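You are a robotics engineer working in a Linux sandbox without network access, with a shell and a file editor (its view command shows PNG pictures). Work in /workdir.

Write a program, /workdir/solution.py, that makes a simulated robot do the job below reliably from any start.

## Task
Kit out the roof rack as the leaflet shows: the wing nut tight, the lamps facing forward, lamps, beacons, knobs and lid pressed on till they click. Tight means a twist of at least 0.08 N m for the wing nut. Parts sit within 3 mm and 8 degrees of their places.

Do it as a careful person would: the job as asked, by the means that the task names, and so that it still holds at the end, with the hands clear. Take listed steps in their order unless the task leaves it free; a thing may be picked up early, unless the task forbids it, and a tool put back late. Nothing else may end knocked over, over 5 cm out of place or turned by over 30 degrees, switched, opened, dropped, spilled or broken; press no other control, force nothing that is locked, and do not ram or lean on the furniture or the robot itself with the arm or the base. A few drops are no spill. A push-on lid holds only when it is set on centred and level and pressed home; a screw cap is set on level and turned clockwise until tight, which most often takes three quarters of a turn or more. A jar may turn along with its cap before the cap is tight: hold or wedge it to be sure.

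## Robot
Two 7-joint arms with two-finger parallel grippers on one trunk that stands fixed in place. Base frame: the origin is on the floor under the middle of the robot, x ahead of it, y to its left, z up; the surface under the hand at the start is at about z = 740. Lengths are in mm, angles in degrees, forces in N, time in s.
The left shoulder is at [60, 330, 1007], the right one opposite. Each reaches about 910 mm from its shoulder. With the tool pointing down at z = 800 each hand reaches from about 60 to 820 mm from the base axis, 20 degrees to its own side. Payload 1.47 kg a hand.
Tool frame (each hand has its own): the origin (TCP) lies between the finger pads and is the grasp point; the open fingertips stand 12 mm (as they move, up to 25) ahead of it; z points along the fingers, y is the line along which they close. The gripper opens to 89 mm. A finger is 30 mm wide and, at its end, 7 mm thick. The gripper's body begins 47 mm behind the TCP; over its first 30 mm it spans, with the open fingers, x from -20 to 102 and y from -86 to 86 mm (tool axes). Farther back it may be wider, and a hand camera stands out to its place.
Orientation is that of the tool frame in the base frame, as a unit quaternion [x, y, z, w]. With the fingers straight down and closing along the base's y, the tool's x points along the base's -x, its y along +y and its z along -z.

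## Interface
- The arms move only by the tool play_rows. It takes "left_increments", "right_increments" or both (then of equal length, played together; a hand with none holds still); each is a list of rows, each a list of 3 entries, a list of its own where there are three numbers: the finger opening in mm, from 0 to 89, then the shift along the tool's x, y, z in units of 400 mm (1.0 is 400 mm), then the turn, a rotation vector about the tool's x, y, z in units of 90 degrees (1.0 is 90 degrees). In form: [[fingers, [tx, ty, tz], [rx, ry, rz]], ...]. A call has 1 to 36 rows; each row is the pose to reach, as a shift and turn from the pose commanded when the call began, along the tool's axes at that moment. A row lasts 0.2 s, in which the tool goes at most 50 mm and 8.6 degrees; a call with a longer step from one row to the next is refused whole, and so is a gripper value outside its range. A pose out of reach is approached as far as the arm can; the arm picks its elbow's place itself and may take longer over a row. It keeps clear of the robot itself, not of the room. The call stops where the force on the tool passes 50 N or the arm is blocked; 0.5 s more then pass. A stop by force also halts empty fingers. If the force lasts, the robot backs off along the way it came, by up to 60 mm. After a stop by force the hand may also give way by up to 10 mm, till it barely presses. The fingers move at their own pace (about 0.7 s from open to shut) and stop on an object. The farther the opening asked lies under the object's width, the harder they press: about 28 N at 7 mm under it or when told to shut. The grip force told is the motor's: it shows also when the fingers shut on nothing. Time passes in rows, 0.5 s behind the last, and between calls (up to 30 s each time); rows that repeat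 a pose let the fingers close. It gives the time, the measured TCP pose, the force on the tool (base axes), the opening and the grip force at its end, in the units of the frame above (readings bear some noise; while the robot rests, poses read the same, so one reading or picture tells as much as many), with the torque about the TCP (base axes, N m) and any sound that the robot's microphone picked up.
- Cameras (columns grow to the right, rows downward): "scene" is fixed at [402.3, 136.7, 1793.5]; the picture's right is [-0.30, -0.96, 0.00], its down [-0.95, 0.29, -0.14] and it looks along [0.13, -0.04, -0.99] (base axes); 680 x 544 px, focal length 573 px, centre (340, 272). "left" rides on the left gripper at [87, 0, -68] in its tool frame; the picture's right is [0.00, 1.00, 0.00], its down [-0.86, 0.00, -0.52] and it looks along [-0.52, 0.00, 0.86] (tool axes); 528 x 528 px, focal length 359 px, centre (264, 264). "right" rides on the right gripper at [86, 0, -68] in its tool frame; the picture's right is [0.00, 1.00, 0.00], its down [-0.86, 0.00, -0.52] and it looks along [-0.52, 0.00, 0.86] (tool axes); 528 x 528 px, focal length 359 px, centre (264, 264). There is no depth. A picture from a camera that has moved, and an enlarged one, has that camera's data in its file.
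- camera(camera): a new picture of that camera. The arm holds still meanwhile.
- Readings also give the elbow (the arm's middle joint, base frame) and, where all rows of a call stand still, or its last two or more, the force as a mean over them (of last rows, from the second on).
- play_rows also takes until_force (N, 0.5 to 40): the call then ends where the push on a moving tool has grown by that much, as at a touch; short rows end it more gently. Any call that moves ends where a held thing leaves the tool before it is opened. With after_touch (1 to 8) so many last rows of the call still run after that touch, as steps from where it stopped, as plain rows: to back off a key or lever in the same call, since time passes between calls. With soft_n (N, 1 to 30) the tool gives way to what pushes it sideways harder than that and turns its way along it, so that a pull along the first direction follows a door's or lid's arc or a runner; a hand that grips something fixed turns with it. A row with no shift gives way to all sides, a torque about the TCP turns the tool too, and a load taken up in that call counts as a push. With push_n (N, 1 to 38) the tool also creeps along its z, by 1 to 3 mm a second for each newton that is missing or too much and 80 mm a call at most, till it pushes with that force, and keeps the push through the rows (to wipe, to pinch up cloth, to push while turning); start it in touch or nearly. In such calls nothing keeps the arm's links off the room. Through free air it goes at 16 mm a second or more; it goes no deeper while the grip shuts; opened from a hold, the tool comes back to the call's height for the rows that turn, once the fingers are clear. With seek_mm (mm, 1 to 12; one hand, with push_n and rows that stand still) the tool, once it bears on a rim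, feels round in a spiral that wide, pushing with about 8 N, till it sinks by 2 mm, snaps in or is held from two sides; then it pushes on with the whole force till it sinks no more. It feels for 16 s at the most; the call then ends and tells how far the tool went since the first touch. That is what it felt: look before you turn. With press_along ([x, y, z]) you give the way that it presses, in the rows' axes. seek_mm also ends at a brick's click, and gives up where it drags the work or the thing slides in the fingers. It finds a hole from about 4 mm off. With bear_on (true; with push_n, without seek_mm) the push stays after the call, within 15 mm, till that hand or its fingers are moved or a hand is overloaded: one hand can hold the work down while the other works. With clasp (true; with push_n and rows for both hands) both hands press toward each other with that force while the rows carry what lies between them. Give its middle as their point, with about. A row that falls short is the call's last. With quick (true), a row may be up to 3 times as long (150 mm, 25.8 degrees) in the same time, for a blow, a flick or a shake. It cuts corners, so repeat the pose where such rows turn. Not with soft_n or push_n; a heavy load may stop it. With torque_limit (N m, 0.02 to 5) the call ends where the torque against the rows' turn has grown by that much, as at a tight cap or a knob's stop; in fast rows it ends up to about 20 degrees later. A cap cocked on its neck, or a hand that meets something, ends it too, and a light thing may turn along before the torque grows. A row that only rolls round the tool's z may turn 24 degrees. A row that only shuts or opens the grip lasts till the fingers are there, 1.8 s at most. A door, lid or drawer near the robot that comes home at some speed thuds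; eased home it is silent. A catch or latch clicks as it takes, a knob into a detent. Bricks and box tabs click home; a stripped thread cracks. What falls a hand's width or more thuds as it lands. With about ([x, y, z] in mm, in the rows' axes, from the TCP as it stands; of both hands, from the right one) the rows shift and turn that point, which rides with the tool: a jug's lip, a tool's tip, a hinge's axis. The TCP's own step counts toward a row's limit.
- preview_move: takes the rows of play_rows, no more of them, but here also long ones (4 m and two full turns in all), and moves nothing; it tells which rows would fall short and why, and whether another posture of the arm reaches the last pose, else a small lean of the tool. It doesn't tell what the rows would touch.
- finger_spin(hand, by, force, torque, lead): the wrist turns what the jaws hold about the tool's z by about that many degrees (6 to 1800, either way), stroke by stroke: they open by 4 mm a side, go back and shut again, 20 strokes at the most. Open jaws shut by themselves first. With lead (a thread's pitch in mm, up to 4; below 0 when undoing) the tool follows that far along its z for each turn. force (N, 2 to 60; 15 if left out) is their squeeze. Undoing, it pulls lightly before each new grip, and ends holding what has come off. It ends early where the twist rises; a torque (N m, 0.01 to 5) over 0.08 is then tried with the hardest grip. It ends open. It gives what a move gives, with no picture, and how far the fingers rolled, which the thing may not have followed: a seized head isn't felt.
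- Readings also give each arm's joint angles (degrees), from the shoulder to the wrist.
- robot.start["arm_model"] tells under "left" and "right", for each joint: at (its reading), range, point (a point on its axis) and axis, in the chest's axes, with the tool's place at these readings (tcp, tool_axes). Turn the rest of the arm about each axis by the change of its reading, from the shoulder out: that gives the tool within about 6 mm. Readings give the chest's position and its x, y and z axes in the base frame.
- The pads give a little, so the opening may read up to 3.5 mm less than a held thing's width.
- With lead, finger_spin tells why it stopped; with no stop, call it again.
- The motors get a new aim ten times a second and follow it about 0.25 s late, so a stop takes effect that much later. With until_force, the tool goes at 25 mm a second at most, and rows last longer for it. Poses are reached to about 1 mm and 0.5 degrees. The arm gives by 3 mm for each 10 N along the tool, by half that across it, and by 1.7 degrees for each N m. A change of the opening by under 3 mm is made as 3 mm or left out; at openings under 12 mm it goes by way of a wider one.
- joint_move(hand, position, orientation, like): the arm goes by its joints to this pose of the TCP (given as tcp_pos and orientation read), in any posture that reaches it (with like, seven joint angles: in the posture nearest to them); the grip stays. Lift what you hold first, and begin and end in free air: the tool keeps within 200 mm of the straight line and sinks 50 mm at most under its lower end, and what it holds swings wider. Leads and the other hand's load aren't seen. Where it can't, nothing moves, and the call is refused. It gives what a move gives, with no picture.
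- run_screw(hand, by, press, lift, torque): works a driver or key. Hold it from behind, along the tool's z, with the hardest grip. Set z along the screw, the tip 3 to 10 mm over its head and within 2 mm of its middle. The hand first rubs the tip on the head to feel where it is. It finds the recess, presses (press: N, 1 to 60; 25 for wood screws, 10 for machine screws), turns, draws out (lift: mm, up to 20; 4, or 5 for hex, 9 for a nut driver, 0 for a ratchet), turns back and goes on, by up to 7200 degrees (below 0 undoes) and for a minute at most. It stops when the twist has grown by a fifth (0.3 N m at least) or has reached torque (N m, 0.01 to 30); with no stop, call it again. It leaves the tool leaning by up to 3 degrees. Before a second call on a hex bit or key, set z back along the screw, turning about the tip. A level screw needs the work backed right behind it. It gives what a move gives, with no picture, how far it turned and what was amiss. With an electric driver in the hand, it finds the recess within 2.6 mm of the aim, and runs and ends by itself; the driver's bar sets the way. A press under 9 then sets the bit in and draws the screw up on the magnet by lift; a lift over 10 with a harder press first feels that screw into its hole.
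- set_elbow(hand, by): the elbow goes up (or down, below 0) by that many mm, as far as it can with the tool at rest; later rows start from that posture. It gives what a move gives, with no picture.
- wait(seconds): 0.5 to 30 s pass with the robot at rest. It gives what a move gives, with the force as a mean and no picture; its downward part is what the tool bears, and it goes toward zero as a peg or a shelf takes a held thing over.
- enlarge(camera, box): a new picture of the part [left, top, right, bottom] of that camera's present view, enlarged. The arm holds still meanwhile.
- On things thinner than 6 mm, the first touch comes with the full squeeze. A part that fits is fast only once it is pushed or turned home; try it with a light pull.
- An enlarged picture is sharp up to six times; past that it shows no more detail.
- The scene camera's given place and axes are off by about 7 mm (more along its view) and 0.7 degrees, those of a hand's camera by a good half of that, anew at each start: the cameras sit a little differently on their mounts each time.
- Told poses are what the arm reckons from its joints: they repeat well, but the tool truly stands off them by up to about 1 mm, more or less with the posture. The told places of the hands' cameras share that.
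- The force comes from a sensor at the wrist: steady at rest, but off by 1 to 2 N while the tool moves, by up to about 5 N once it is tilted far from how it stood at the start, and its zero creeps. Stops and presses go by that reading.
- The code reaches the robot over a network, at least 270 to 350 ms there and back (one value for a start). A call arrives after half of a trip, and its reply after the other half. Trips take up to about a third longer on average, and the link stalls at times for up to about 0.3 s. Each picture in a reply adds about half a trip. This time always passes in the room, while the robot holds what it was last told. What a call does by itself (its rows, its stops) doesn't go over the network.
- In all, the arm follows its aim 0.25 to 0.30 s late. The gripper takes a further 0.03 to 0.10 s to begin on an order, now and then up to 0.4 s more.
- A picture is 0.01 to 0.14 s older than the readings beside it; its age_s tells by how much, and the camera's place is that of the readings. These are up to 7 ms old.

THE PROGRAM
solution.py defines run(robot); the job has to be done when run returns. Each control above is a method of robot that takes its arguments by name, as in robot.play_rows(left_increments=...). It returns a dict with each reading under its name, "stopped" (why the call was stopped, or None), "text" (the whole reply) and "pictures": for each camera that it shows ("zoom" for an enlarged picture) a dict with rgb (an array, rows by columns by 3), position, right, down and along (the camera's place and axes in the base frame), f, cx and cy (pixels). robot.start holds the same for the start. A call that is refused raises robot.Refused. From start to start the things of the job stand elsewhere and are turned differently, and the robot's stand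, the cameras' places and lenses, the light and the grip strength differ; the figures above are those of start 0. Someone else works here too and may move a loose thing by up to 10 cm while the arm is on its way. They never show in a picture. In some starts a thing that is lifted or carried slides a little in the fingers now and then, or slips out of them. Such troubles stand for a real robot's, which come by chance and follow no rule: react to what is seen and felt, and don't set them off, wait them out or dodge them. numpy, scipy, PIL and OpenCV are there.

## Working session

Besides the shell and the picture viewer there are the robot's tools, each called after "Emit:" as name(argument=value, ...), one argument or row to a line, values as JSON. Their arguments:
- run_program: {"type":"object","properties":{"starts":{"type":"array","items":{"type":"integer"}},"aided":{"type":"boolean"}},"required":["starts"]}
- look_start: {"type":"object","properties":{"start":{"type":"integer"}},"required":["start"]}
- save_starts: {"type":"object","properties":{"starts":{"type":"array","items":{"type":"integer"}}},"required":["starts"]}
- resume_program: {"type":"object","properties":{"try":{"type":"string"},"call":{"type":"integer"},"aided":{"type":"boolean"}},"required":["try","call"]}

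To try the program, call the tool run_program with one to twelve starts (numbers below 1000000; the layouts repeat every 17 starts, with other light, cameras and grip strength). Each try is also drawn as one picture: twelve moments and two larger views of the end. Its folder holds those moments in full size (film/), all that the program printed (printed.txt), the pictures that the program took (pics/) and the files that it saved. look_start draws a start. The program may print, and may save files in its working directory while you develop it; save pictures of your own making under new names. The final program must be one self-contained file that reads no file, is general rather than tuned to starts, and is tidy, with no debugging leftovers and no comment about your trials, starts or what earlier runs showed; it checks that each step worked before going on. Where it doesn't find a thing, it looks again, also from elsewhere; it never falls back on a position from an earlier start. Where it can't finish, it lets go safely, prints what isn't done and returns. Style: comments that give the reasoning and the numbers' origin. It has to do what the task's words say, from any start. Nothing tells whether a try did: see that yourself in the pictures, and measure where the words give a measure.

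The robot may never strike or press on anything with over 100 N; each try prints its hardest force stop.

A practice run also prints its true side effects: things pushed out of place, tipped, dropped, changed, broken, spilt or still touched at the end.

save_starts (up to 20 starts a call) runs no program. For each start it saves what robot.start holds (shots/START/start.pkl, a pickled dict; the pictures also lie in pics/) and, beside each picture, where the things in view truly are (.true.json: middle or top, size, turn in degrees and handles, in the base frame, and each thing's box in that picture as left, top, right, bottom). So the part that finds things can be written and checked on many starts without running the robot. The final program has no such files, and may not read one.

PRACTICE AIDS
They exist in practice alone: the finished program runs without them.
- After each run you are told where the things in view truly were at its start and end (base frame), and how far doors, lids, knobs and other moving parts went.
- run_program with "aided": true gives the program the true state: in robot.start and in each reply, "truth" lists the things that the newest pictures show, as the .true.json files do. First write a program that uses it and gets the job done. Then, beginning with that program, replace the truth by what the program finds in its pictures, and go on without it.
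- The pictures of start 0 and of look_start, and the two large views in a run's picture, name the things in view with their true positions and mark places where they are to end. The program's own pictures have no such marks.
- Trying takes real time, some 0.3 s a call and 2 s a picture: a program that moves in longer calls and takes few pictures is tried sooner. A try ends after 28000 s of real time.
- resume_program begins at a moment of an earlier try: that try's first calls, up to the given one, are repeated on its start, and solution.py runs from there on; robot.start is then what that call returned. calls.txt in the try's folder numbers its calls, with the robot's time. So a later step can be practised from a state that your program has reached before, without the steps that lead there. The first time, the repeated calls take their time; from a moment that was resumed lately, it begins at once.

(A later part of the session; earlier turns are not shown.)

```bash
cd /workdir; cat src/a_geometry.py src/b_models.py
```

```text
import collections
import contextlib
import functools
import itertools
import re

import cv2
import numpy as np
from scipy import ndimage
from scipy.spatial import ConvexHull
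from scipy.spatial.transform import Rotation, Slerp

# ---------------------------------------------------------------------------------------------
# Poses: 4 x 4 matrices, lengths in mm, angles in degrees unless said otherwise.
# ---------------------------------------------------------------------------------------------

X, Y, Z = np.eye(3)


def unit(v):
    return v / np.linalg.norm(v, axis=-1, keepdims=True)


def pose(R=np.eye(3), p=(0, 0, 0)):
    T = np.eye(4)
    T[:3, :3], T[:3, 3] = R, p
    return T


def poses(R, p):
    T = np.tile(np.eye(4), (len(p), 1, 1))
    T[:, :3, :3], T[:, :3, 3] = R, p
    return T


def shift(x, y=None, z=None):
    return pose(p=x if y is None else (x, y, z))


def turn(axis, degrees):
    return pose(Rotation.from_rotvec(unit(np.asarray(axis, float)) * degrees, degrees=True).as_matrix())


def nudge(step):
    """The pose of a small step: a shift in mm, then a rotation vector in degrees."""
    return pose(Rotation.from_rotvec(step[3:], degrees=True).as_matrix(), step[:3])


def inverse(T):
    return pose(T[:3, :3].T, -T[:3, :3].T @ T[:3, 3])


def moved(T, points):
    return points @ T[:3, :3].T + T[:3, 3]


def rotation_vector(T):
    return Rotation.from_matrix(T[..., :3, :3]).as_rotvec(degrees=True)


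def angle_between(a, b):
    return np.degrees(np.arccos(np.clip(np.sum(unit(a) * unit(b), -1), -1, 1)))


def swing(a, b):
    """The shortest turn that takes direction a to direction b."""
    axis = np.cross(a, b)
    if np.linalg.norm(axis) < 1e-9:
        axis = np.cross(a, X if abs(unit(a)[0]) < 0.9 else Y)
    return turn(axis, angle_between(a, b))


def yaw_of(T):
    return np.degrees(np.arctan2(T[1, 0] - T[0, 1], T[0, 0] + T[1, 1]))


def level_pose(T, height=None):
    """The pose without its tilt, at its own height or at that one."""
    return shift(*T[:2, 3], T[2, 3] if height is None else height) @ turn(Z, yaw_of(T))


def raised(T, height):
    return shift(0, 0, height) @ T


def about(point, T):
    return shift(point) @ T @ shift(-np.asarray(point))


# ---------------------------------------------------------------------------------------------
# Shapes: unions of convex pieces, each given by its corners.
# ---------------------------------------------------------------------------------------------

def box(xs, ys, zs):
    return np.array(list(itertools.product(xs, ys, zs)), float)


def circle(radius, z, at=(0, 0), n=32):
    a = np.arange(n) * 2 * np.pi / n
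    return np.stack([at[0] + radius * np.cos(a), at[1] + radius * np.sin(a), np.full(n, z)], 1)


def lathe(profile, at=(0, 0), n=32):
    """A round piece from its (radius, height) profile."""
    return np.vstack([circle(r, z, at, n) for r, z in profile])


def rounded(length, width, radius, z, at=(0, 0)):
    """The outline of a rectangle with round corners."""
    a = np.radians([q * 90 + s for q in range(4) for s in (0, 22.5, 45, 67.5, 90)])
    sx, sy = np.repeat([1, -1, -1, 1], 5), np.repeat([1, 1, -1, -1], 5)
    return np.stack([at[0] + sx * (length / 2 - radius) + radius * np.cos(a),
                     at[1] + sy * (width / 2 - radius) + radius * np.sin(a), np.full(20, z)], 1)


def hull_planes(pieces):
    """The bounding planes of each piece, as rows of an outward normal and an offset."""
    equations = [ConvexHull(piece).equations for piece in pieces]
    return [e[np.unique(e.round(4), axis=0, return_index=True)[1]] for e in equations]


def hidden(planes, points, eye, margin):
    """Which points the pieces with these planes, grown by the margin, hide from the eye."""
    result = np.zeros(len(points), bool)
    for e in planes:
        here, there = points @ e[:, :3].T + (e[:, 3] - margin), e[:, :3] @ eye + (e[:, 3] - margin)
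        near = np.nonzero(~(here[:, there > 0] > 0).any(1))[0]
        here = here[near]
        cross = here / np.where(here == there, 1e-9, here - there)
        result[near] |= np.where(here > 0, cross, 0).max(1) < np.where(there > 0, cross, 1).min(1)
    return result


class Shape:
    """Convex pieces, plus closed level outlines on their faces (holes, hollows, colour borders).

    All edges are cut into samples. A sample shows in a picture where one of its two faces
    looks toward the camera and the other away, or where both show and meet at a sharp angle.
    """

    def __init__(self, pieces, outlines=(), spacing=1.5):
        self.pieces = pieces
        self.corners = np.vstack(pieces)
        self.planes = hull_planes(pieces)
        self.starts = np.cumsum([0] + [len(piece) for piece in pieces])
        self.centres = np.array([piece.mean(0) for piece in pieces])
        ends, faces, first = [], [], 0
        for piece in pieces:
            hull = ConvexHull(piece)
            normals = hull.equations[:, :3]
            for f, k in zip(*np.nonzero(hull.neighbors > np.arange(len(normals))[:, None])):
                g = hull.neighbors[f, k]
                if normals[f] @ normals[g] < 0.9999:
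                    ends.append(np.delete(hull.simplices[f], k) + first)
                    faces.append([normals[f], normals[g]])
            first += len(piece)
        solid = len(ends)
        for line, normal in outlines:
            for k in range(len(line)):
                ends.append([first + k, first + (k + 1) % len(line)])
                faces.append([normal, normal])
            first += len(line)
        nodes = np.vstack([self.corners] + [line for line, _ in outlines])
        ends, faces = np.array(ends), np.array(faces, float)
        span = nodes[ends[:, 1]] - nodes[ends[:, 0]]
        length = np.linalg.norm(span, axis=1)
        count = np.ceil(length / spacing).astype(int)
        edge = np.repeat(np.arange(len(ends)), count)
        share = np.concatenate([(np.arange(n) + 0.5) / n for n in count])
        points = nodes[ends[edge, 0]] + share[:, None] * span[edge]
        sharp = (np.sum(faces[:, 0] * faces[:, 1], 1) < np.cos(np.radians(28))) | (np.arange(len(ends)) >= solid)
        # An edge that lies inside another piece, or flush with it, does not show.
        keep = (self.depth(points + 0.05 * unit(faces[edge].sum(1))) > 0) | (edge >= solid)
        edge = edge[keep]
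        self.points, self.faces, self.sharp = points[keep], faces[edge], sharp[edge]
        self.along, self.weight = unit(span[edge]), (length / count / spacing)[edge]
        self.ends, self.share = ends[edge], share[keep]  # DEV
        self.middle = (self.corners.min(0) + self.corners.max(0)) / 2
        self.radius = np.linalg.norm(self.corners - self.middle, axis=1).max()

    def drop(self, unwanted):
        """Leaves out the samples of edges that the real thing does not have."""
        for name in 'points', 'faces', 'sharp', 'along', 'weight':
            setattr(self, name, getattr(self, name)[~unwanted])

    def depth(self, points):
        """Roughly how far the points lie outside the shape; below zero inside."""
        return np.min([(points @ e[:, :3].T + e[:, 3]).max(1) for e in self.planes], 0)

    def showing(self, eye):
        """The samples that show from the eye."""
        facing = np.einsum('nij,nj->ni', self.faces, unit(eye - self.points))
        rim = facing[:, 0] * facing[:, 1] < 0
        index = np.nonzero(rim | (self.sharp & (facing.min(1) > 0.15)))[0]
        return index[~hidden(self.planes, self.points[index], eye, -0.08)]


# ---------------------------------------------------------------------------------------------
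# The hand, in the tool frame. Sizes are measured from pictures of it.
# ---------------------------------------------------------------------------------------------

def fingertip(gap):
    """How far the fingertips stand ahead of the TCP: they swing on links 55 mm long."""
    return -29.9 + np.sqrt(55 ** 2 - (gap / 2 - 9) ** 2)


def finger_poses(gap):
    return [shift(0, side * gap / 2, fingertip(gap)) @ turn(Z, 90 - 90 * side) for side in (1, -1)]


def slab(width, top, tip, radius, ys):
    return np.vstack([rounded(width, tip - top, radius, y, (0, (top + tip) / 2))[:, [0, 2, 1]] for y in ys])


# Pad, plate and rib of one finger, from the middle of the pad's lower edge.
FINGER = Shape([slab(29.2, -38, -1.3, 2.7, (0.1, 2.1)), slab(31.8, -42, 0, 4, (2.1, 7)),
                slab(15.6, -45, -8.8, 4.6, (7, 14))], spacing=1)
FINGER.drop(FINGER.points[:, 2] < -30)

# The hand camera as the robot tells it: picture's right, down and along, and its place.
MOUNT = shift(86.5, 0, -68) @ turn(Y, -31.16) @ turn(Z, 90)


def jaw_pieces(gap):
    """Both fingers and the links that carry them, as plain blocks."""
    half, tip = gap / 2, fingertip(gap)
    pivots = [(20, -76), (35, -91), (half + 11, tip - 46), (half + 26, tip - 61)]
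    links = np.array([(x, y + 8 * np.cos(a), z + 8 * np.sin(a)) for x in (-19, 19) for y, z in pivots
                      for a in np.arange(8) * np.pi / 4])
    jaw = [box((-15, 15), (half, half + 7), (tip - 42, tip)),
           box((-8, 8), (half + 7, half + 14), (tip - 45, tip - 8)), links]
    return jaw + [piece * [1, -1, 1] for piece in jaw]


# The gripper's body and flange, the box on its back, the camera and its bracket.
BODY_PIECES = [np.vstack([box((-22, 22), (-52, 52), [-47]), box((-38, 38), (-53, 53), (-150, -185))]),
               box((-57, -30), (-18, 18), (-119, -82)),
               moved(shift(92, 0, -83) @ turn(Y, -31), box((-14, 14), (-14, 14), (-14, 14))),
               box((30, 100), (-14, 14), (-125, -90))]


# ---------------------------------------------------------------------------------------------
# The rack and what stands fixed round it, measured from pictures. The rack's frame lies in the
# middle of its deck: x from the lamp bar to the beacon posts, y to the left of that.
# ---------------------------------------------------------------------------------------------

TABLE, BOARD, BAR = -30, -21, 13


def pin(at, radius, foot, top):
    return lathe([(radius, foot), (radius, top - 0.7), (radius - 0.7, top)], at, 16)


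def frame(at, length, width, height):
    """Four walls, 2.9 mm thick, round a hollow."""
    (x, y), a, b = at, length / 2, width / 2
    return ([box((x - a - 2.9, x + a + 2.9), (y + s * b, y + s * (b + 2.9)), (0, height)) for s in (1, -1)]
            + [box((x + s * a, x + s * (a + 2.9)), (y - b, y + b), (0, height)) for s in (1, -1)])


def rail(start, end):
    section = moved(swing(Z, np.subtract(end, start)), circle(2.2, 0, n=16))
    return np.vstack([section + start, section + end])


STUD, COOLER_FRAME, BIG_RING, SMALL_RING = (58, 27), (-32, 42), (-32, -18), (-32, -58)
LADDER_PINS, POSTS = [(17, -52), (89, -52)], [(118, 68), (118, -68)]
CAN_FRAMES, LAMP_PINS = [(-86, y) for y in (50, 0, -50)], [(-128, y) for y in (57, 19, -19, -57)]

RACK = Shape([pin(STUD, 2.9, 0, 41), box((-134.8, -121.3), (-81.7, 81.7), (0, BAR)),
              lathe([(17.5, 0), (17.5, 9)], BIG_RING), lathe([(10.9, 0), (10.9, 9)], SMALL_RING),
              rail((-120, 82, 11.3), (124, 82, 11.3)), rail((-120, -82, 11.3), (124, -82, 11.3)),
              rail((129.2, -72, 11.3), (129.2, 72, 11.3))]
             + [box((x - 5.9, x + 5.9), (y - 11.9, y + 11.9), (0, 7)) for x, y in LADDER_PINS]
             + [pin(at, 2.45, 7, 27) for at in LADDER_PINS]
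             + [lathe([(6.8, 0), (6.8, 13)], at) for at in POSTS] + [pin(at, 2.3, 13, 19.3) for at in POSTS]
             + [pin(at, 2.45, BAR, 20) for at in LAMP_PINS]
             + frame(COOLER_FRAME, 37.1, 55.2, 6.2)
             + [wall for at in CAN_FRAMES for wall in frame(at, 18.15, 36.25, 7)],
             [(circle(15, 9, BIG_RING), Z), (circle(8.4, 9, SMALL_RING), Z)], spacing=2.5)

# The deck, the ladders' two trestles and the five spare pins in the board.
DECK = box((-135, 133), (-85, 85), (BOARD, 0))
FIXTURES = ([box((x - 3.4, x + 3.4), (187, 303), (BOARD, BOARD + 10)) for x in (-45.3, -89)]
            + [pin(at, 2.5, BOARD, BOARD + 9) for at in
               [(-122, -130), (-122, -182), (-122, -232), (-122, -283), (120, 150)]])
BOARD_X, BOARD_Y, TABLE_FRONT, TABLE_SIDE = (-171.5, 157.5), (-304.5, 304.5), -211, 333

# The things on the next tables are not looked at, so the hands keep out of these blocks.
NEXT_DOOR = [box(xs, (side * 415, side * 630), (TABLE, TABLE + height))
             for side in (1, -1) for xs, height in (((-200, 400), 45), ((150, 400), 320))]

# The leaflet on its foot, from the middle of its lower edge. It leans back by 25 to 33 degrees
# and is 420 mm wide; this block holds all of that.
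LEAFLET = np.array([(x, y, z) for y in (-222, 222) for x, z in ((-3, 0), (140, 315), (200, 315), (200, 0))], float)


# ---------------------------------------------------------------------------------------------
# The loose parts, measured from pictures. Each stands on z = 0 as it will on the rack.
# ---------------------------------------------------------------------------------------------

# A hold: the direction that the fingers close along, the part's width there, the patch that the
# pads bear on (ranges of x, y and z, midway between them), and whether it is firm enough for mounting.
Hold = collections.namedtuple('Hold', 'closing width xs ys zs firm', defaults=[True])
NIL = (0, 0)


class Kind:
    """A kind of part.

    pieces: (colour, corners), the colour that marks the part first; 'pale' is for small grey or
    white pieces, which show poorly in the shade. fold: in how many turns about its z it looks
    the same, 0 for any. rests: which of its directions can point up when it lies still.
    rock: by how many degrees it may lean when it is let go and still fall on its foot, about
    half its tipping angle. rolls: whether it can lie on any side."""

    def __init__(self, name, pieces, fold, rests, holds, rock=0, rolls=False, outlines=()):
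        self.name, self.fold, self.rests, self.holds, self.rock, self.rolls = name, fold, rests, holds, rock, rolls
        self.colours = [colour for colour, _ in pieces]
        self.shape = Shape([corners for _, corners in pieces], outlines, spacing=1.0)
        self.height = self.shape.corners[:, 2].max()


def block(length, width, foot, top, radius):
    """A block with all its edges rounded."""
    steps = [(1, 0), (0.3, 0.3), (0, 1)]
    levels = [(inset, foot + rise * radius) for inset, rise in steps] + [(i, top - r * radius) for i, r in steps]
    return np.vstack([rounded(length - 2 * inset * radius, width - 2 * inset * radius,
                              max(radius * (1 - inset), 0.2), z) for inset, z in levels])


def jerry_can(colour):
    handles = np.array([(x, y, z) for x, z in ((-16, 40), (-13.6, 46.7), (3.1, 46.7), (5.3, 40)) for y in (-6, 6)])
    can = Kind(colour + ' can', [(colour, block(35, 17, 0, 40.2, 2.5)), (colour, handles),
                                 ('pale', lathe([(4.1, 40.2), (4.1, 45.7)], (11.4, 0), 16))],
               1, [Z, Y, -Y, X, -X], 
               [Hold(Y, 17, (-14, 14), NIL, (3, 37)), Hold(X, 35, NIL, (-6, 6), (3, 37)),
                Hold(Z, 46.7, (-12, 2), (-5, 5), (23.4, 23.4), False)], rock=8)
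    # The three thin handles have no outline that a block could match.
    can.shape.drop((can.shape.points[:, 2] > 40.1) & (can.shape.points[:, 0] < 6))
    return can


def lamp_head(profile):
    return moved(shift(0, 0, 21) @ turn(Y, 90), lathe(profile))


WING = np.array([(x, y, z) for x, z in ((5.8, 2.3), (14.9, 6.9), (15.9, 15.7), (9.2, 15.7), (5.1, 8.5))
                 for y in (-2, 2)])

WHEEL = Kind('wheel', [('black', lathe([(43, 0), (43, 30)], n=48)), ('pale', lathe([(24.6, 29), (24.6, 30.2)], n=48))],
             0, [Z], [Hold(Y, 84, NIL, NIL, (2, 29))], outlines=[(circle(r, 30.3), Z) for r in (7.2, 3.3)])
NUT = Kind('wing nut', [('yellow', lathe([(7, 0), (7, 8.6)])), ('yellow', WING), ('yellow', WING * [-1, 1, 1])],
           2, [Z, Y, -Z], 
           [Hold(Y, 14, NIL, NIL, (1, 8.5)), Hold(X, 31.8, NIL, (-2, 2), (11, 15.7), False),
            Hold(Z, 15.7, (-13, 13), (-2, 2), (7.9, 7.9), False)], rock=22,
           outlines=[(circle(4.1, 0), -Z), (circle(3.3, 8.6), Z)])
LADDER = Kind('sand ladder', [('orange', box((-52, 52), (-14.8, 14.8), (0, 6)))],
              2, [Z], [Hold(Y, 30, (-12, 12), NIL, (0.5, 6))], outlines=[(circle(3.3, 6, (x, 0), 16), Z) for x in (-36, 36)])
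KNOB = Kind('knob', [('black', lathe([(7, 0), (7, 12.3)]))],
            0, [Z, -Z, X], [Hold(Y, 14, NIL, NIL, (0.5, 12)), Hold(Z, 12.3, (-5, 5), (-5, 5), (6.2, 6.2), False)],
            rock=25, rolls=True, outlines=[(circle(3.6, 0), -Z)])
BEACON = Kind('beacon', [('orange', lathe([(7.5, 9), (7.5, 17), (6, 21), (2.5, 22)])), ('black', lathe([(8, 0), (8, 9)]))],
              0, [Z, X], [Hold(Y, 15.5, NIL, NIL, (1, 17)), Hold(Z, 22, (-2, 2), (-2, 2), (11, 11), False)],
              rock=18, rolls=True)
COOLER = Kind('cooler', [('teal', np.vstack([rounded(54, 36, 4, z) for z in (1, 26)]))],
              2, [Z, -Z, X, Y], [Hold(Y, 36, (-22, 22), NIL, (3, 26)), Hold(X, 54, NIL, (-13, 13), (3, 26))], rock=15,
              outlines=[(rounded(47.8, 29.8, 0.3, 26), Z)])
LID = Kind('lid', [('white', np.vstack([rounded(55, 37, 2.7, z) for z in (6, 11.2)])),
                   ('white', box((-23.5, 23.5), (-14.5, 14.5), (0, 6)))],
           2, [Z, -Z], [Hold(Y, 37, (-22, 22), NIL, (6.5, 11.2)), Hold(X, 55, NIL, (-13, 13), (6.5, 11.2))])
EXTINGUISHER = Kind('extinguisher', [('red', lathe([(7.6, 25.3), (7.6, 31.5), (2.7, 38)])),
                                     ('red', lathe([(7.6, 0.5), (7.6, 14.3)])),
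                                     ('pale', lathe([(7.6, 14.3), (7.6, 25.3)])),
                                     ('pale', lathe([(2.6, 38), (2.6, 42.8)], n=16)),
                                     ('black', box((-3, 7), (-1.5, 1.5), (42.8, 45.2)))],
                    1, [Z, X, -X, Y, -Y], 
                    [Hold(turn(Z, yaw)[:3, 0], 15, NIL, NIL, (2, 31)) for yaw in range(0, 180, 15)], rock=7, rolls=True)
BOTTLE = Kind('gas bottle', [('yellow', lathe([(14, 0.5), (14, 30.7), (11, 37.5), (7, 40)])),
                             ('yellow', lathe([(8, 40), (8, 47)]))],
              0, [Z, X], [Hold(Y, 27.5, NIL, NIL, (2, 30)), Hold(Z, 46.5, (-6, 6), (-6, 6), (23.7, 23.7), False)],
              rock=14, rolls=True, outlines=[(circle(5.4, 47), Z)])
CANS = [jerry_can(colour) for colour in ('red', 'green', 'blue')]
# The lamp's lens looks along its -x.
LAMP = Kind('lamp', [('black', lamp_head([(11.1, -7.7), (10, 4), (5, 8.1)])), ('black', lathe([(6, 0), (6, 10.1)])),
                     ('pale', lamp_head([(9.5, -7.9), (9.5, -7.5)]))],
            1, [X, Z, -X, Y, -Y], 
            [Hold(X, 16, NIL, (-4, 4), (17, 25)), Hold(Y, 21.5, (-7.5, 4), NIL, (21, 21), False),
             Hold(Z, 32, (-7.5, 4), NIL, (16, 16), False)], rock=6)

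# What the kit holds, the big and plainly coloured things first: that is the order of searching.
KIT = ([WHEEL, COOLER, LID, LADDER, LADDER] + CANS
       + [BOTTLE, EXTINGUISHER, BEACON, BEACON, NUT] + [LAMP] * 4 + [KNOB] * 2)
```

```bash
cd /workdir; cat src/c_vision.py src/d_scene.py
```

```text
# ---------------------------------------------------------------------------------------------
# Pictures, and fitting shapes to their edges.
# ---------------------------------------------------------------------------------------------

class Lens:
    """What has been learnt about one hand's camera: its true place on the hand, its grey, and
    the shift that makes this arm's reckoning agree with the other's."""

    def __init__(self):
        self.mount, self.grey, self.offset = MOUNT, np.full(3, 110.0), np.zeros(3)


class View:
    """One picture of a hand camera."""

    def __init__(self, picture, lens, gap, load=None):
        axes = Rotation.from_matrix(np.array([picture[k] for k in ('right', 'down', 'along')]).T)
        self.told = pose(axes.as_matrix(), picture['position']) @ inverse(MOUNT)
        self.rgb, self.lens, self.gap, self.load = picture['rgb'], lens, gap, load
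        self.f, self.centre = picture['f'], np.array([picture['cx'], picture['cy']])
        self.size = np.array(self.rgb.shape[1::-1])
        self.smooth = cv2.GaussianBlur(self.rgb.astype('f4'), (0, 0), 0.6)
        self.jaws = hull_planes(jaw_pieces(gap))
        self.scores = None

    @property
    def tool(self):
        return shift(self.lens.offset) @ self.told

    @property
    def pose(self):
        return self.tool @ self.lens.mount

    def project(self, points):
        """Pixels of points that are given in the camera's frame."""
        return self.centre + self.f * points[..., :2] / np.maximum(points[..., 2:], 1)

    def pixels(self, points):
        return self.project(moved(inverse(self.pose), points))

    def behind_jaws(self, points):
        """Which points, given in the camera's frame, the fingers hide."""
        return hidden(self.jaws, moved(self.lens.mount, points), self.lens.mount[:3, 3], 1.0)

    def edges(self, shape, T, reach, veiled):
        """Searches across each edge sample of a shape, posed in the camera's frame, for the
        three strongest edges within reach (mm). An edge counts in full from a contrast of
        5 % a pixel on, so that a hard shadow cannot outweigh the faint edge of a dark thing."""
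        index = shape.showing(inverse(T)[:3, 3])
        points = moved(T, shape.points[index])
        scale = self.f / np.maximum(points[:, 2], 1)
        uv = self.project(points)
        tangent = self.project(moved(T, shape.points[index] + shape.along[index])) - uv
        keep = (uv > 3).all(1) & (uv < self.size - 3).all(1) & (np.linalg.norm(tangent, axis=1) > 0.3 * scale)
        keep[keep] = ~veiled(points[keep])
        if not keep.any():
            return None
        index, uv, scale, tangent = index[keep], uv[keep], scale[keep], unit(tangent[keep])
        normal = tangent[:, ::-1] * [1, -1]
        span = reach * np.median(scale) + 2
        step = max(0.5, span / 24)
        across = np.arange(-np.ceil(span / step), np.ceil(span / step) + 1) * step
        profile = 0
        for along in -1.5, -0.5, 0.5, 1.5:
            at = (uv + along * max(1, step) * tangent - 0.5)[:, None] + across[:, None] * normal[:, None]
            profile = profile + cv2.remap(self.smooth, at.astype('f4'), None, cv2.INTER_LINEAR,
                                          borderMode=cv2.BORDER_REPLICATE) / 4
        slope = np.linalg.norm(ndimage.gaussian_filter1d(profile, 1.3, 1, 1, mode='nearest'), axis=2)
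        light = ndimage.uniform_filter1d(profile.mean(2), 9, 1, mode='nearest')[:, 1:-1]
        a, b, c = slope[:, :-2], slope[:, 1:-1], slope[:, 2:]
        contrast = np.where((b > a) & (b >= c), b / (light + 20), 0)
        peak = across[1:-1] + step / 2 * (a - c) / np.minimum(a - 2 * b + c, -1e-6)
        best = np.argsort(-contrast, 1)[:, :3]
        contrast = np.take_along_axis(contrast, best, 1)
        return dict(index=index, uv=uv, normal=normal / scale[:, None], scale=scale,
                    offset=np.take_along_axis(peak, best, 1) / scale[:, None],
                    strength=np.minimum(contrast / 0.05, 1) * (contrast > 0.008), weight=shape.weight[index])


def fit_edges(sights, place, spread, reaches, slide=False):
    """Finds the numbers x for which shapes, posed by place(x), lie on the edges in their pictures.

    A sight is (view, shape, veiled), and place(x) gives each shape's pose in its camera's frame.
    spread says how far each number is likely to lie from zero; reaches, how far to search in
    each round (mm). With slide, the first round begins with the best of a grid of the first
    three numbers. Returns x, the edge samples found and those sought, a sum for each sight."""
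    x, prior = np.zeros(len(spread)), 1 / np.square(spread)
    for reach in reaches:
        poses = place(x)
        nudged = [place(x + 0.02 * e) for e in np.eye(len(x))]
        rows = []
        for k, (view, shape, veiled) in enumerate(sights):
            found = view.edges(shape, poses[k], reach, veiled)
            if found is not None:
                stack = np.array([T[k] for T in nudged])
                points = shape.points[found['index']] @ stack[:, :3, :3].transpose(0, 2, 1) + stack[:, None, :3, 3]
                rate = np.sum((view.project(points) - found['uv']) * found['normal'], 2).T / 0.02
                rows.append([rate, found['offset'], found['strength'], found['weight'], found['scale'],
                             np.full(len(rate), k)])
        if not rows:
            return x, np.zeros(len(sights)), np.zeros(len(sights))
        rate, offset, strength, weight, scale, owner = map(np.concatenate, zip(*rows))
        blur = 0.7 / scale[:, None]

        def match(change, width):
            trust = strength * np.exp(-0.5 * np.square((offset - (rate @ change)[:, None]) / np.maximum(width, blur)))
            pick = np.arange(len(trust)), trust.argmax(1)
            return offset[pick], trust[pick] * weight

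        change, widest = np.zeros(len(x)), reach / 1.5
        if slide:
            steps = np.linspace(-reach, reach, 9) * 0.85
            grid = np.pad(list(itertools.product(steps, steps, steps[::2])), ((0, 0), (0, len(x) - 3)))
            change = max(grid, key=lambda g: match(g, reach / 7)[1].sum())
            widest, slide = reach / 5, False
        for width in np.geomspace(widest, widest / 2.5, 5):
            target, trust = match(change, width)
            # Neighbouring samples err alike, so each is taken to be good to 0.4 mm plus its blur.
            firm = rate.T * trust / (0.4 ** 2 + blur[:, 0] ** 2)
            change = np.linalg.solve(firm @ rate + np.diag(prior), firm @ target - prior * x)
        x = x + change
    return x, np.bincount(owner, match(change, widest / 2)[1], len(sights)), np.bincount(owner, weight, len(sights))


def finger_sights(views):
    sights = [(view, FINGER, lambda points: np.zeros(len(points), bool)) for view in views for _ in range(2)]
    return sights, [T for view in views for T in finger_poses(view.gap)]


def find_fingers(views):
    """A first place of the camera on the hand, from the fingers in its pictures.
    The task puts the camera's error at about 4 mm and 0.4 degrees."""
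    sights, fingers = finger_sights(views)
    x, _, _ = fit_edges(sights, lambda x: [inverse(MOUNT @ nudge(x)) @ T for T in fingers],
                        [4] * 3 + [0.3] * 3, (8, 1.5, 0.8), slide=True)
    return MOUNT @ nudge(x)


def fit_rack(views, veils, rack, spread, reaches, slide=False):
    """Fits the rack's pose alone. Returns it, the edge samples found and those sought."""
    x, found, sought = fit_edges([(view, RACK, veil) for view, veil in zip(views, veils)],
                                 lambda x: [inverse(view.pose) @ rack @ nudge(x) for view in views], spread, reaches, slide)
    return rack @ nudge(x), found.sum(), sought.sum()


def deck_colour(views, rack):
    """The colour of the bare part of the deck."""
    points, colours = moved(rack, box(np.arange(5, 105, 5), np.arange(-30, 70, 5), [0])), []
    for view in views:
        uv = view.pixels(points).astype(int)
        seen = (uv >= 0).all(1) & (uv < view.size).all(1) & ~view.behind_jaws(moved(inverse(view.pose), points))
        colours.append(view.smooth[uv[seen, 1], uv[seen, 0]])
    return np.median(np.vstack(colours), 0)


def calibrate(views, rack_views, rack, height_spread):
    """Fits the camera's place on the hand and the rack's pose together. The fingers fix where the
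    camera sits; the rack, seen from several sides, fixes which way it looks. Each picture may be
    off by the arm's own error of about 0.5 mm. Returns both and the share of the rack's edges found."""
    sights, fingers = finger_sights(views)
    sights += [(view, RACK, view.behind_jaws) for view in rack_views]
    first = views[0].lens.mount

    def place(x):
        to_camera = inverse(first @ nudge(x[6:12]))
        return ([to_camera @ T for T in fingers]
                + [to_camera @ inverse(view.tool @ nudge(error)) @ rack @ nudge(x[:6])
                   for view, error in zip(rack_views, x[12:].reshape(-1, 6))])

    spread = [9, 9, height_spread, 0.15, 0.15, 3] + [3] * 3 + [0.5] * 3 + ([0.4] * 3 + [0.08] * 3) * len(rack_views)
    x, found, sought = fit_edges(sights, place, spread, (2, 1.2, 0.8, 0.6))
    n = len(fingers)
    return first @ nudge(x[6:12]), rack @ nudge(x[:6]), found[n:].sum() / max(sought[n:].sum(), 1)


# ---------------------------------------------------------------------------------------------
# The scene: where the rack, the leaflet and the parts are, and how high everything stands.
# ---------------------------------------------------------------------------------------------

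LOG = []  # DEV
class Part:
    def __init__(self, kind):
        self.kind = kind
        self.pose = None     # None while it is not known, or in a hand
        self.left_at = None  # where it was last known to be
        self.doubted = False
        self.place = None    # its pose in the rack's frame, once it has been put there
        self.fast = False    # whether it has clicked home or been felt tight

    @property
    def middle(self):
        return moved(self.pose, self.kind.shape.middle)

    @property
    def top(self):
        return moved(self.pose, self.kind.shape.corners)[:, 2].max()

    def pieces(self):
        return [moved(self.pose, piece) for piece in self.kind.shape.pieces]


class Relief:
    """The height of the topmost surface over each square millimetre round the rack."""
    HALF = 640

    def __init__(self, centre, heights):
        self.centre, self.heights = centre, heights

    def copy(self):
        return Relief(self.centre, self.heights.copy())

    def cells(self, points):
        return np.clip((points[..., :2] - self.centre + self.HALF + 0.5).astype(np.int32), 0, 2 * self.HALF - 1)

    def at(self, points):
        cells = self.cells(points)
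        return self.heights[cells[..., 0], cells[..., 1]]

    def add(self, pieces):
        for piece, planes in zip(pieces, hull_planes(pieces)):
            cells = self.cells(piece)
            low, high = cells.min(0), cells.max(0) + 1
            inside = np.zeros(high - low, 'u1')
            cv2.fillConvexPoly(inside, cv2.convexHull(np.ascontiguousarray((cells - low)[:, ::-1])), 1)
            xy = np.argwhere(inside) + low
            roofs = planes[planes[:, 2] > 0.3]
            tops = -((xy + self.centre - self.HALF) @ roofs[:, :2].T + roofs[:, 3]) / roofs[:, 2]
            top = tops.min(1, initial=piece[:, 2].max())
            self.heights[tuple(xy.T)] = np.maximum(self.heights[tuple(xy.T)], top)
        return self

    def widened(self, radius):
        return Relief(self.centre, cv2.dilate(self.heights, disc(radius)))


def disc(radius):
    n = int(np.ceil(radius))
    return (np.hypot(*np.mgrid[-n:n + 1, -n:n + 1]) <= radius + 0.3).astype('u1')


def colour_scores(rgb):
    """For each colour of the kit, how surely each pixel has it, from -1 to 1.

    rgb is taken relative to the deck's grey. In the log ratios red/green (a) and green/blue (b),
    board and table lie on the line from grey to (0.35, 0.7), in light and shade alike; the
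    borders run midway between that line and the colours measured on the parts."""
    red, light, blue = np.moveaxis(np.log(rgb), -1, 0)
    a, b = red - light, light - blue
    tint, least = np.hypot(a, b), np.minimum
    margins = dict(red=least(a - 0.6, 0.55 * a - b),
                   orange=least(a - 0.5, b - 0.5 * a),
                   yellow=least(b - 0.6 - 0.5 * a, 0.65 - a),
                   green=least(-0.05 - a, b + 0.75 * a),
                   teal=least(-0.25 - a, least(-0.75 * a - b, b - 0.47 * a)),
                   blue=least(-0.2 - b, 0.47 * a - b),
                   black=least(-0.35 - light, np.maximum(0.3 - tint, least(-1.7 - light, 0.55 - tint))),
                   white=least(light + 0.3, 0.22 - tint))
    return {name: np.clip(margin / 0.1, -1, 1).astype('f4') for name, margin in margins.items()}, light


def paint(canvas, outlines, value=1):
    """Fills the convex outline round each set of pixels."""
    for uv in outlines:
        corners = np.clip((uv - 0.5) * 16, -2e5, 2e5).astype(np.int32)
        cv2.fillConvexPoly(canvas, cv2.convexHull(corners), value, shift=4)
    return canvas


def cover(view, pieces, grow=0):
    """The pixels that convex pieces, given in the base frame, take up in a picture."""
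    outlines = []
    for piece in pieces:
        points = moved(inverse(view.pose), piece)
        front, back = points[points[:, 2] > 15], points[points[:, 2] <= 15]
        cuts = [a + (b - a) * (a[2] - 15) / (a[2] - b[2]) for a in front for b in back]
        if len(front):
            outlines.append(view.project(np.vstack([front] + cuts)))
    return cv2.dilate(paint(np.zeros(view.rgb.shape[:2], 'u1'), outlines), disc(grow)) > 0


def plan_view(views, maps, frame, xs, ys, height):
    """Lays the pictures' maps flat on a level plane: their sum there, and how many saw each point."""
    points = moved(frame, np.stack(np.broadcast_arrays(xs[:, None], ys[None], height), -1))
    total, count = 0, 0
    for view, values in zip(views, maps):
        at = (view.pixels(points) - 0.5).astype('f4')
        seen = cv2.remap(values, at, None, cv2.INTER_LINEAR, borderValue=np.nan)
        total, count = total + np.nan_to_num(seen), count + ~np.isnan(seen)
    return total, count


def greyness(view):
    """1 where a picture is grey and -1 where it is wooden. The log ratio of red to blue is 0 to 0.25
    for grey, with the cameras' colour casts, and 0.6 to 1 for the wood."""
    grey = np.clip((0.42 - np.log((view.smooth[..., 0] + 4) / (view.smooth[..., 2] + 4))) / 0.15, -1, 1)
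    return np.where(cover(view, [moved(view.tool, piece) for piece in jaw_pieces(view.gap)], 25), np.nan, grey)


def find_grey_on_wood(views, frame, xs, ys, height, pattern, yaws):
    """Where a pattern of grey (1) and wooden (-1) areas fits best: its pose, and the fit up to 1."""
    total, count = plan_view(views, [greyness(view) for view in views], frame, xs, ys, height)
    grey = (total / np.maximum(count, 1)).astype('f4')
    offsets = np.arange(-80, 81) * (xs[1] - xs[0])
    best = -1, None
    for yaw in yaws:
        local = moved(turn(Z, -yaw), np.stack(np.broadcast_arrays(offsets[:, None], offsets[None], 0), -1))
        signs = pattern(local[..., 0], local[..., 1])
        kernel = np.where(signs > 0, 0.5 / np.sum(signs > 0), 0) - np.where(signs < 0, 0.5 / np.sum(signs < 0), 0)
        fit = cv2.filter2D(grey, -1, kernel.astype('f4'), borderType=cv2.BORDER_CONSTANT)
        i, j = np.unravel_index(fit.argmax(), fit.shape)
        if fit[i, j] > best[0]:
            best = fit[i, j], frame @ shift(xs[i], ys[j], height) @ turn(Z, yaw)
    return best[1], best[0]


def find_rack(views, table):
    """The rack is a grey oblong with the wooden board all round it. Returns its pose or None."""
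    def pattern(x, y):
        beyond = np.maximum(np.abs(x) - 135, np.abs(y) - 85)
        return 1 * (beyond < 0) * (beyond > -30) - 1 * (beyond > 6) * (beyond < 36)

    rack, fit = find_grey_on_wood(views, np.eye(4), np.arange(250, 1000, 3.), np.arange(-450, 450, 3.),
                                  table - TABLE, pattern, np.arange(-30, 31, 3))
    return rack if fit > 0.5 else None


def find_leaflet(views, rack):
    """The leaflet's white lower edge meets the brown table behind the board."""
    def pattern(x, y):
        sheet = (x > 0) * (x < 14) * (np.abs(y) < 208)
        return 1 * sheet - 1 * (x > -14) * (x < 10) * (np.abs(y) < 236) * ((x < 0) | (np.abs(y) > 214))

    leaflet, fit = find_grey_on_wood(views, rack, np.arange(150, 320, 3.), np.arange(-330, 330, 3.), TABLE,
                                     pattern, np.arange(-10, 11))
    if fit < 0.3:
        return None
    # Its ends show better higher up, in the plane of the sheet.
    ys = np.arange(-330, 330, 3.)
    total, count = plan_view(views, [greyness(view) for view in views], leaflet @ turn(Y, -61), np.arange(5, 90, 5.), ys, 0)
    grey = np.convolve(total.sum(0) / np.maximum(count.sum(0), 1), np.repeat([-1, 1, 0, 1, -1], [6, 6, 127, 6, 6]), 'same')
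    return leaflet @ shift(0, ys[grey.argmax()], 0)


class Scene:
    """The station's frame is that of the rack as it stood at first. The rack itself is loose."""

    def __init__(self, rack, leaflet):
        self.station = rack
        self.table = rack[2, 3] + TABLE
        self.leaflet = [] if leaflet is None else [moved(leaflet, LEAFLET)]
        self.parts = [Part(kind) for kind in KIT]
        self.rack_doubted = False
        self.move_rack(rack)

    def move_rack(self, rack):
        self.rack = rack
        self.ground = Relief(self.station[:2, 3], np.full((2 * Relief.HALF,) * 2, self.table, 'f4'))
        self.ground.add(self.on_table([box(BOARD_X, BOARD_Y, (TABLE, BOARD))] + FIXTURES[:2]) + self.on_rack([DECK]))
        self.fixed = self.ground.copy().add(self.on_rack(RACK.pieces) + self.on_table(FIXTURES) + self.leaflet)
        for part in self.parts:
            if part.place is not None:
                part.pose = rack @ part.place

    def on_table(self, pieces):
        return [moved(self.station, piece) for piece in pieces]

    def on_rack(self, pieces):
        return [moved(self.rack, piece) for piece in pieces]

    def others(self, part):
        return [other for other in self.parts if other is not part and other.pose is not None]

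    def relief(self, without=None):
        return self.fixed.copy().add([piece for other in self.others(without) for piece in other.pieces()])

    def colours(self, view):
        """The colour scores of a picture, with nan where the background could pass for the colour."""
        if view.scores is None:
            scores, light = colour_scores((view.smooth + 4) / (view.lens.grey + 4))
            # Pixels to the millimetre, on the table in the middle of the picture.
            scale = view.f * max(-view.pose[2, 2], 0.5) / (view.pose[2, 3] - self.table)
            # A coloured face in deep shade looks black, which speaks neither for nor against its colour.
            shade = np.minimum(scores['black'], (-1.2 - light) * 4).clip(-1, 0)
            scores = {name: np.maximum(score, shade) for name, score in scores.items()}
            # On the deck and the next tables all is grey: black is what is much darker than its
            # surroundings, and white what is brighter than the deck.
            deck = cover(view, self.on_rack([DECK[DECK[:, 2] == 0]]))
            pale = deck | cover(view, self.on_table([box((-900, 900), (s * TABLE_SIDE, s * 900), [TABLE]) for s in (1, -1)]))
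            around = cv2.morphologyEx(light, cv2.MORPH_CLOSE, np.ones((int(17 * scale) * 2 + 1,) * 2))
            black = np.minimum(scores['black'], np.where(pale, np.maximum(around - 0.55, -1.2) - light, 1) * 6).clip(-1, 1)
            # The dark gaps between the tables are narrower than any part.
            gaps = cover(view, self.on_table([box((-300, 600), (s * (TABLE_SIDE - 6), s * (TABLE_SIDE + 6)), [TABLE])
                                             for s in (1, -1)]), 2)
            black = np.where(gaps, cv2.morphologyEx(black, cv2.MORPH_OPEN, disc(min(3.5 * scale, 20))), black)
            # The floor and the rack's sides and fittings are dark. Blur eats a pixel of each black patch.
            dark = cover(view, self.on_table([box((-900, TABLE_FRONT + 2), (-900, 900), [TABLE])]) + self.on_rack(RACK.pieces), 3)
            dark |= cover(view, self.on_rack([DECK]), 4) & ~deck
            scores['black'] = np.where(dark, np.nan, cv2.dilate(black.astype('f4'), disc(1.2)))
            scores['white'] = np.minimum(scores['white'], np.where(dark | pale, (light - 0.4).clip(0) * 8, 1))
            blind = cover(view, [moved(view.tool, p) for p in jaw_pieces(view.gap)] + self.leaflet, 4)
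            view.scores = {name: np.where(blind, np.nan, score).astype('f4') for name, score in scores.items()}
        return view.scores

    def unclaimed(self, view, part, height):
        """The scores of a part's colours, with nan where a known other part shows. A part that is
        sought at that height may lie on top of mounted ones."""
        taken = cover(view, [piece for other in self.others(part) for piece in other.pieces()
                             if other.place is None or other.top > height + 2
                             or part.kind is not other.kind and part.kind.colours[0] in other.kind.colours], 4)
        scores = dict(self.colours(view))
        scores['pale'] = scores['white'].clip(0) - 0.5 * scores[part.kind.colours[0]].clip(0)
        return {name: np.where(taken, np.nan, scores[name]) for name in set(part.kind.colours)}

    def veil(self, view, part=None):
        """A test of which points, in the camera's frame, the fingers or other parts hide."""
        pieces = [piece for other in self.others(part) for piece in other.pieces()]
        if view.load and view.load.part is not part:
            pieces += [moved(view.tool @ view.load.held, piece) for piece in view.load.part.kind.shape.pieces]
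        planes = hull_planes(pieces)
        return lambda points: view.behind_jaws(points) | hidden(planes, moved(view.pose, points), view.pose[:3, 3], -0.3)

    def search(self, part, views, wrong=()):
        """Looks for a part all over the table. Returns the find, or None."""
        kind = part.kind
        xs, ys = np.arange(TABLE_FRONT - 10, 330, 2.), np.arange(-440, 440, 2.)
        heights = [TABLE + 8, BOARD + 8, BOARD + 20, 10, 24, 38]
        low, high = ([self.unclaimed(view, part, self.station[2, 3] + height)[kind.colours[0]].clip(0) for view in views]
                     for height in (heights[0], heights[-1]))
        plans = [plan_view(views, high if height > 0 else low, self.station, xs, ys, height) for height in heights]
        heat = np.array([cv2.GaussianBlur(total / (count + 0.5), (0, 0), min(kind.shape.radius, kind.holds[0].width) / 4)
                         for total, count in plans])
        # A part's middle lies no farther over what bears it than its own size.
        grid = moved(self.station, box(xs, ys, [0])).reshape(len(xs), len(ys), 3)
        bearing = self.relief(part).widened(25).at(grid) - self.station[2, 3]
        heat *= np.reshape(heights, (-1, 1, 1)) < bearing + kind.height + 5
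        for x, y, _ in moved(inverse(self.station), np.reshape(wrong, (-1, 3))):
            heat[:, np.hypot((xs - x)[:, None], ys - y) < kind.shape.radius + 8] = 0
        best = None
        for _ in range(4):
            k, i, j = np.unravel_index(heat.argmax(), heat.shape)
            if heat[k, i, j] < 0.05:
                break
            heat[:, np.hypot((xs - xs[i])[:, None], ys - ys[j]) < kind.shape.radius + 12] = 0
            found = Finder(self, part, views, moved(self.station, np.array([xs[i], ys[j], heights[k]]))).best()
            if found: LOG.append((kind.name,found))  # DEV
            if found and (best is None or found.colour > best.colour):
                best = found
            if best and best.colour > SURE:
                break
        best = best if best and best.colour > POSSIBLE else None
        part.pose = best.pose if best else None
        return best
```

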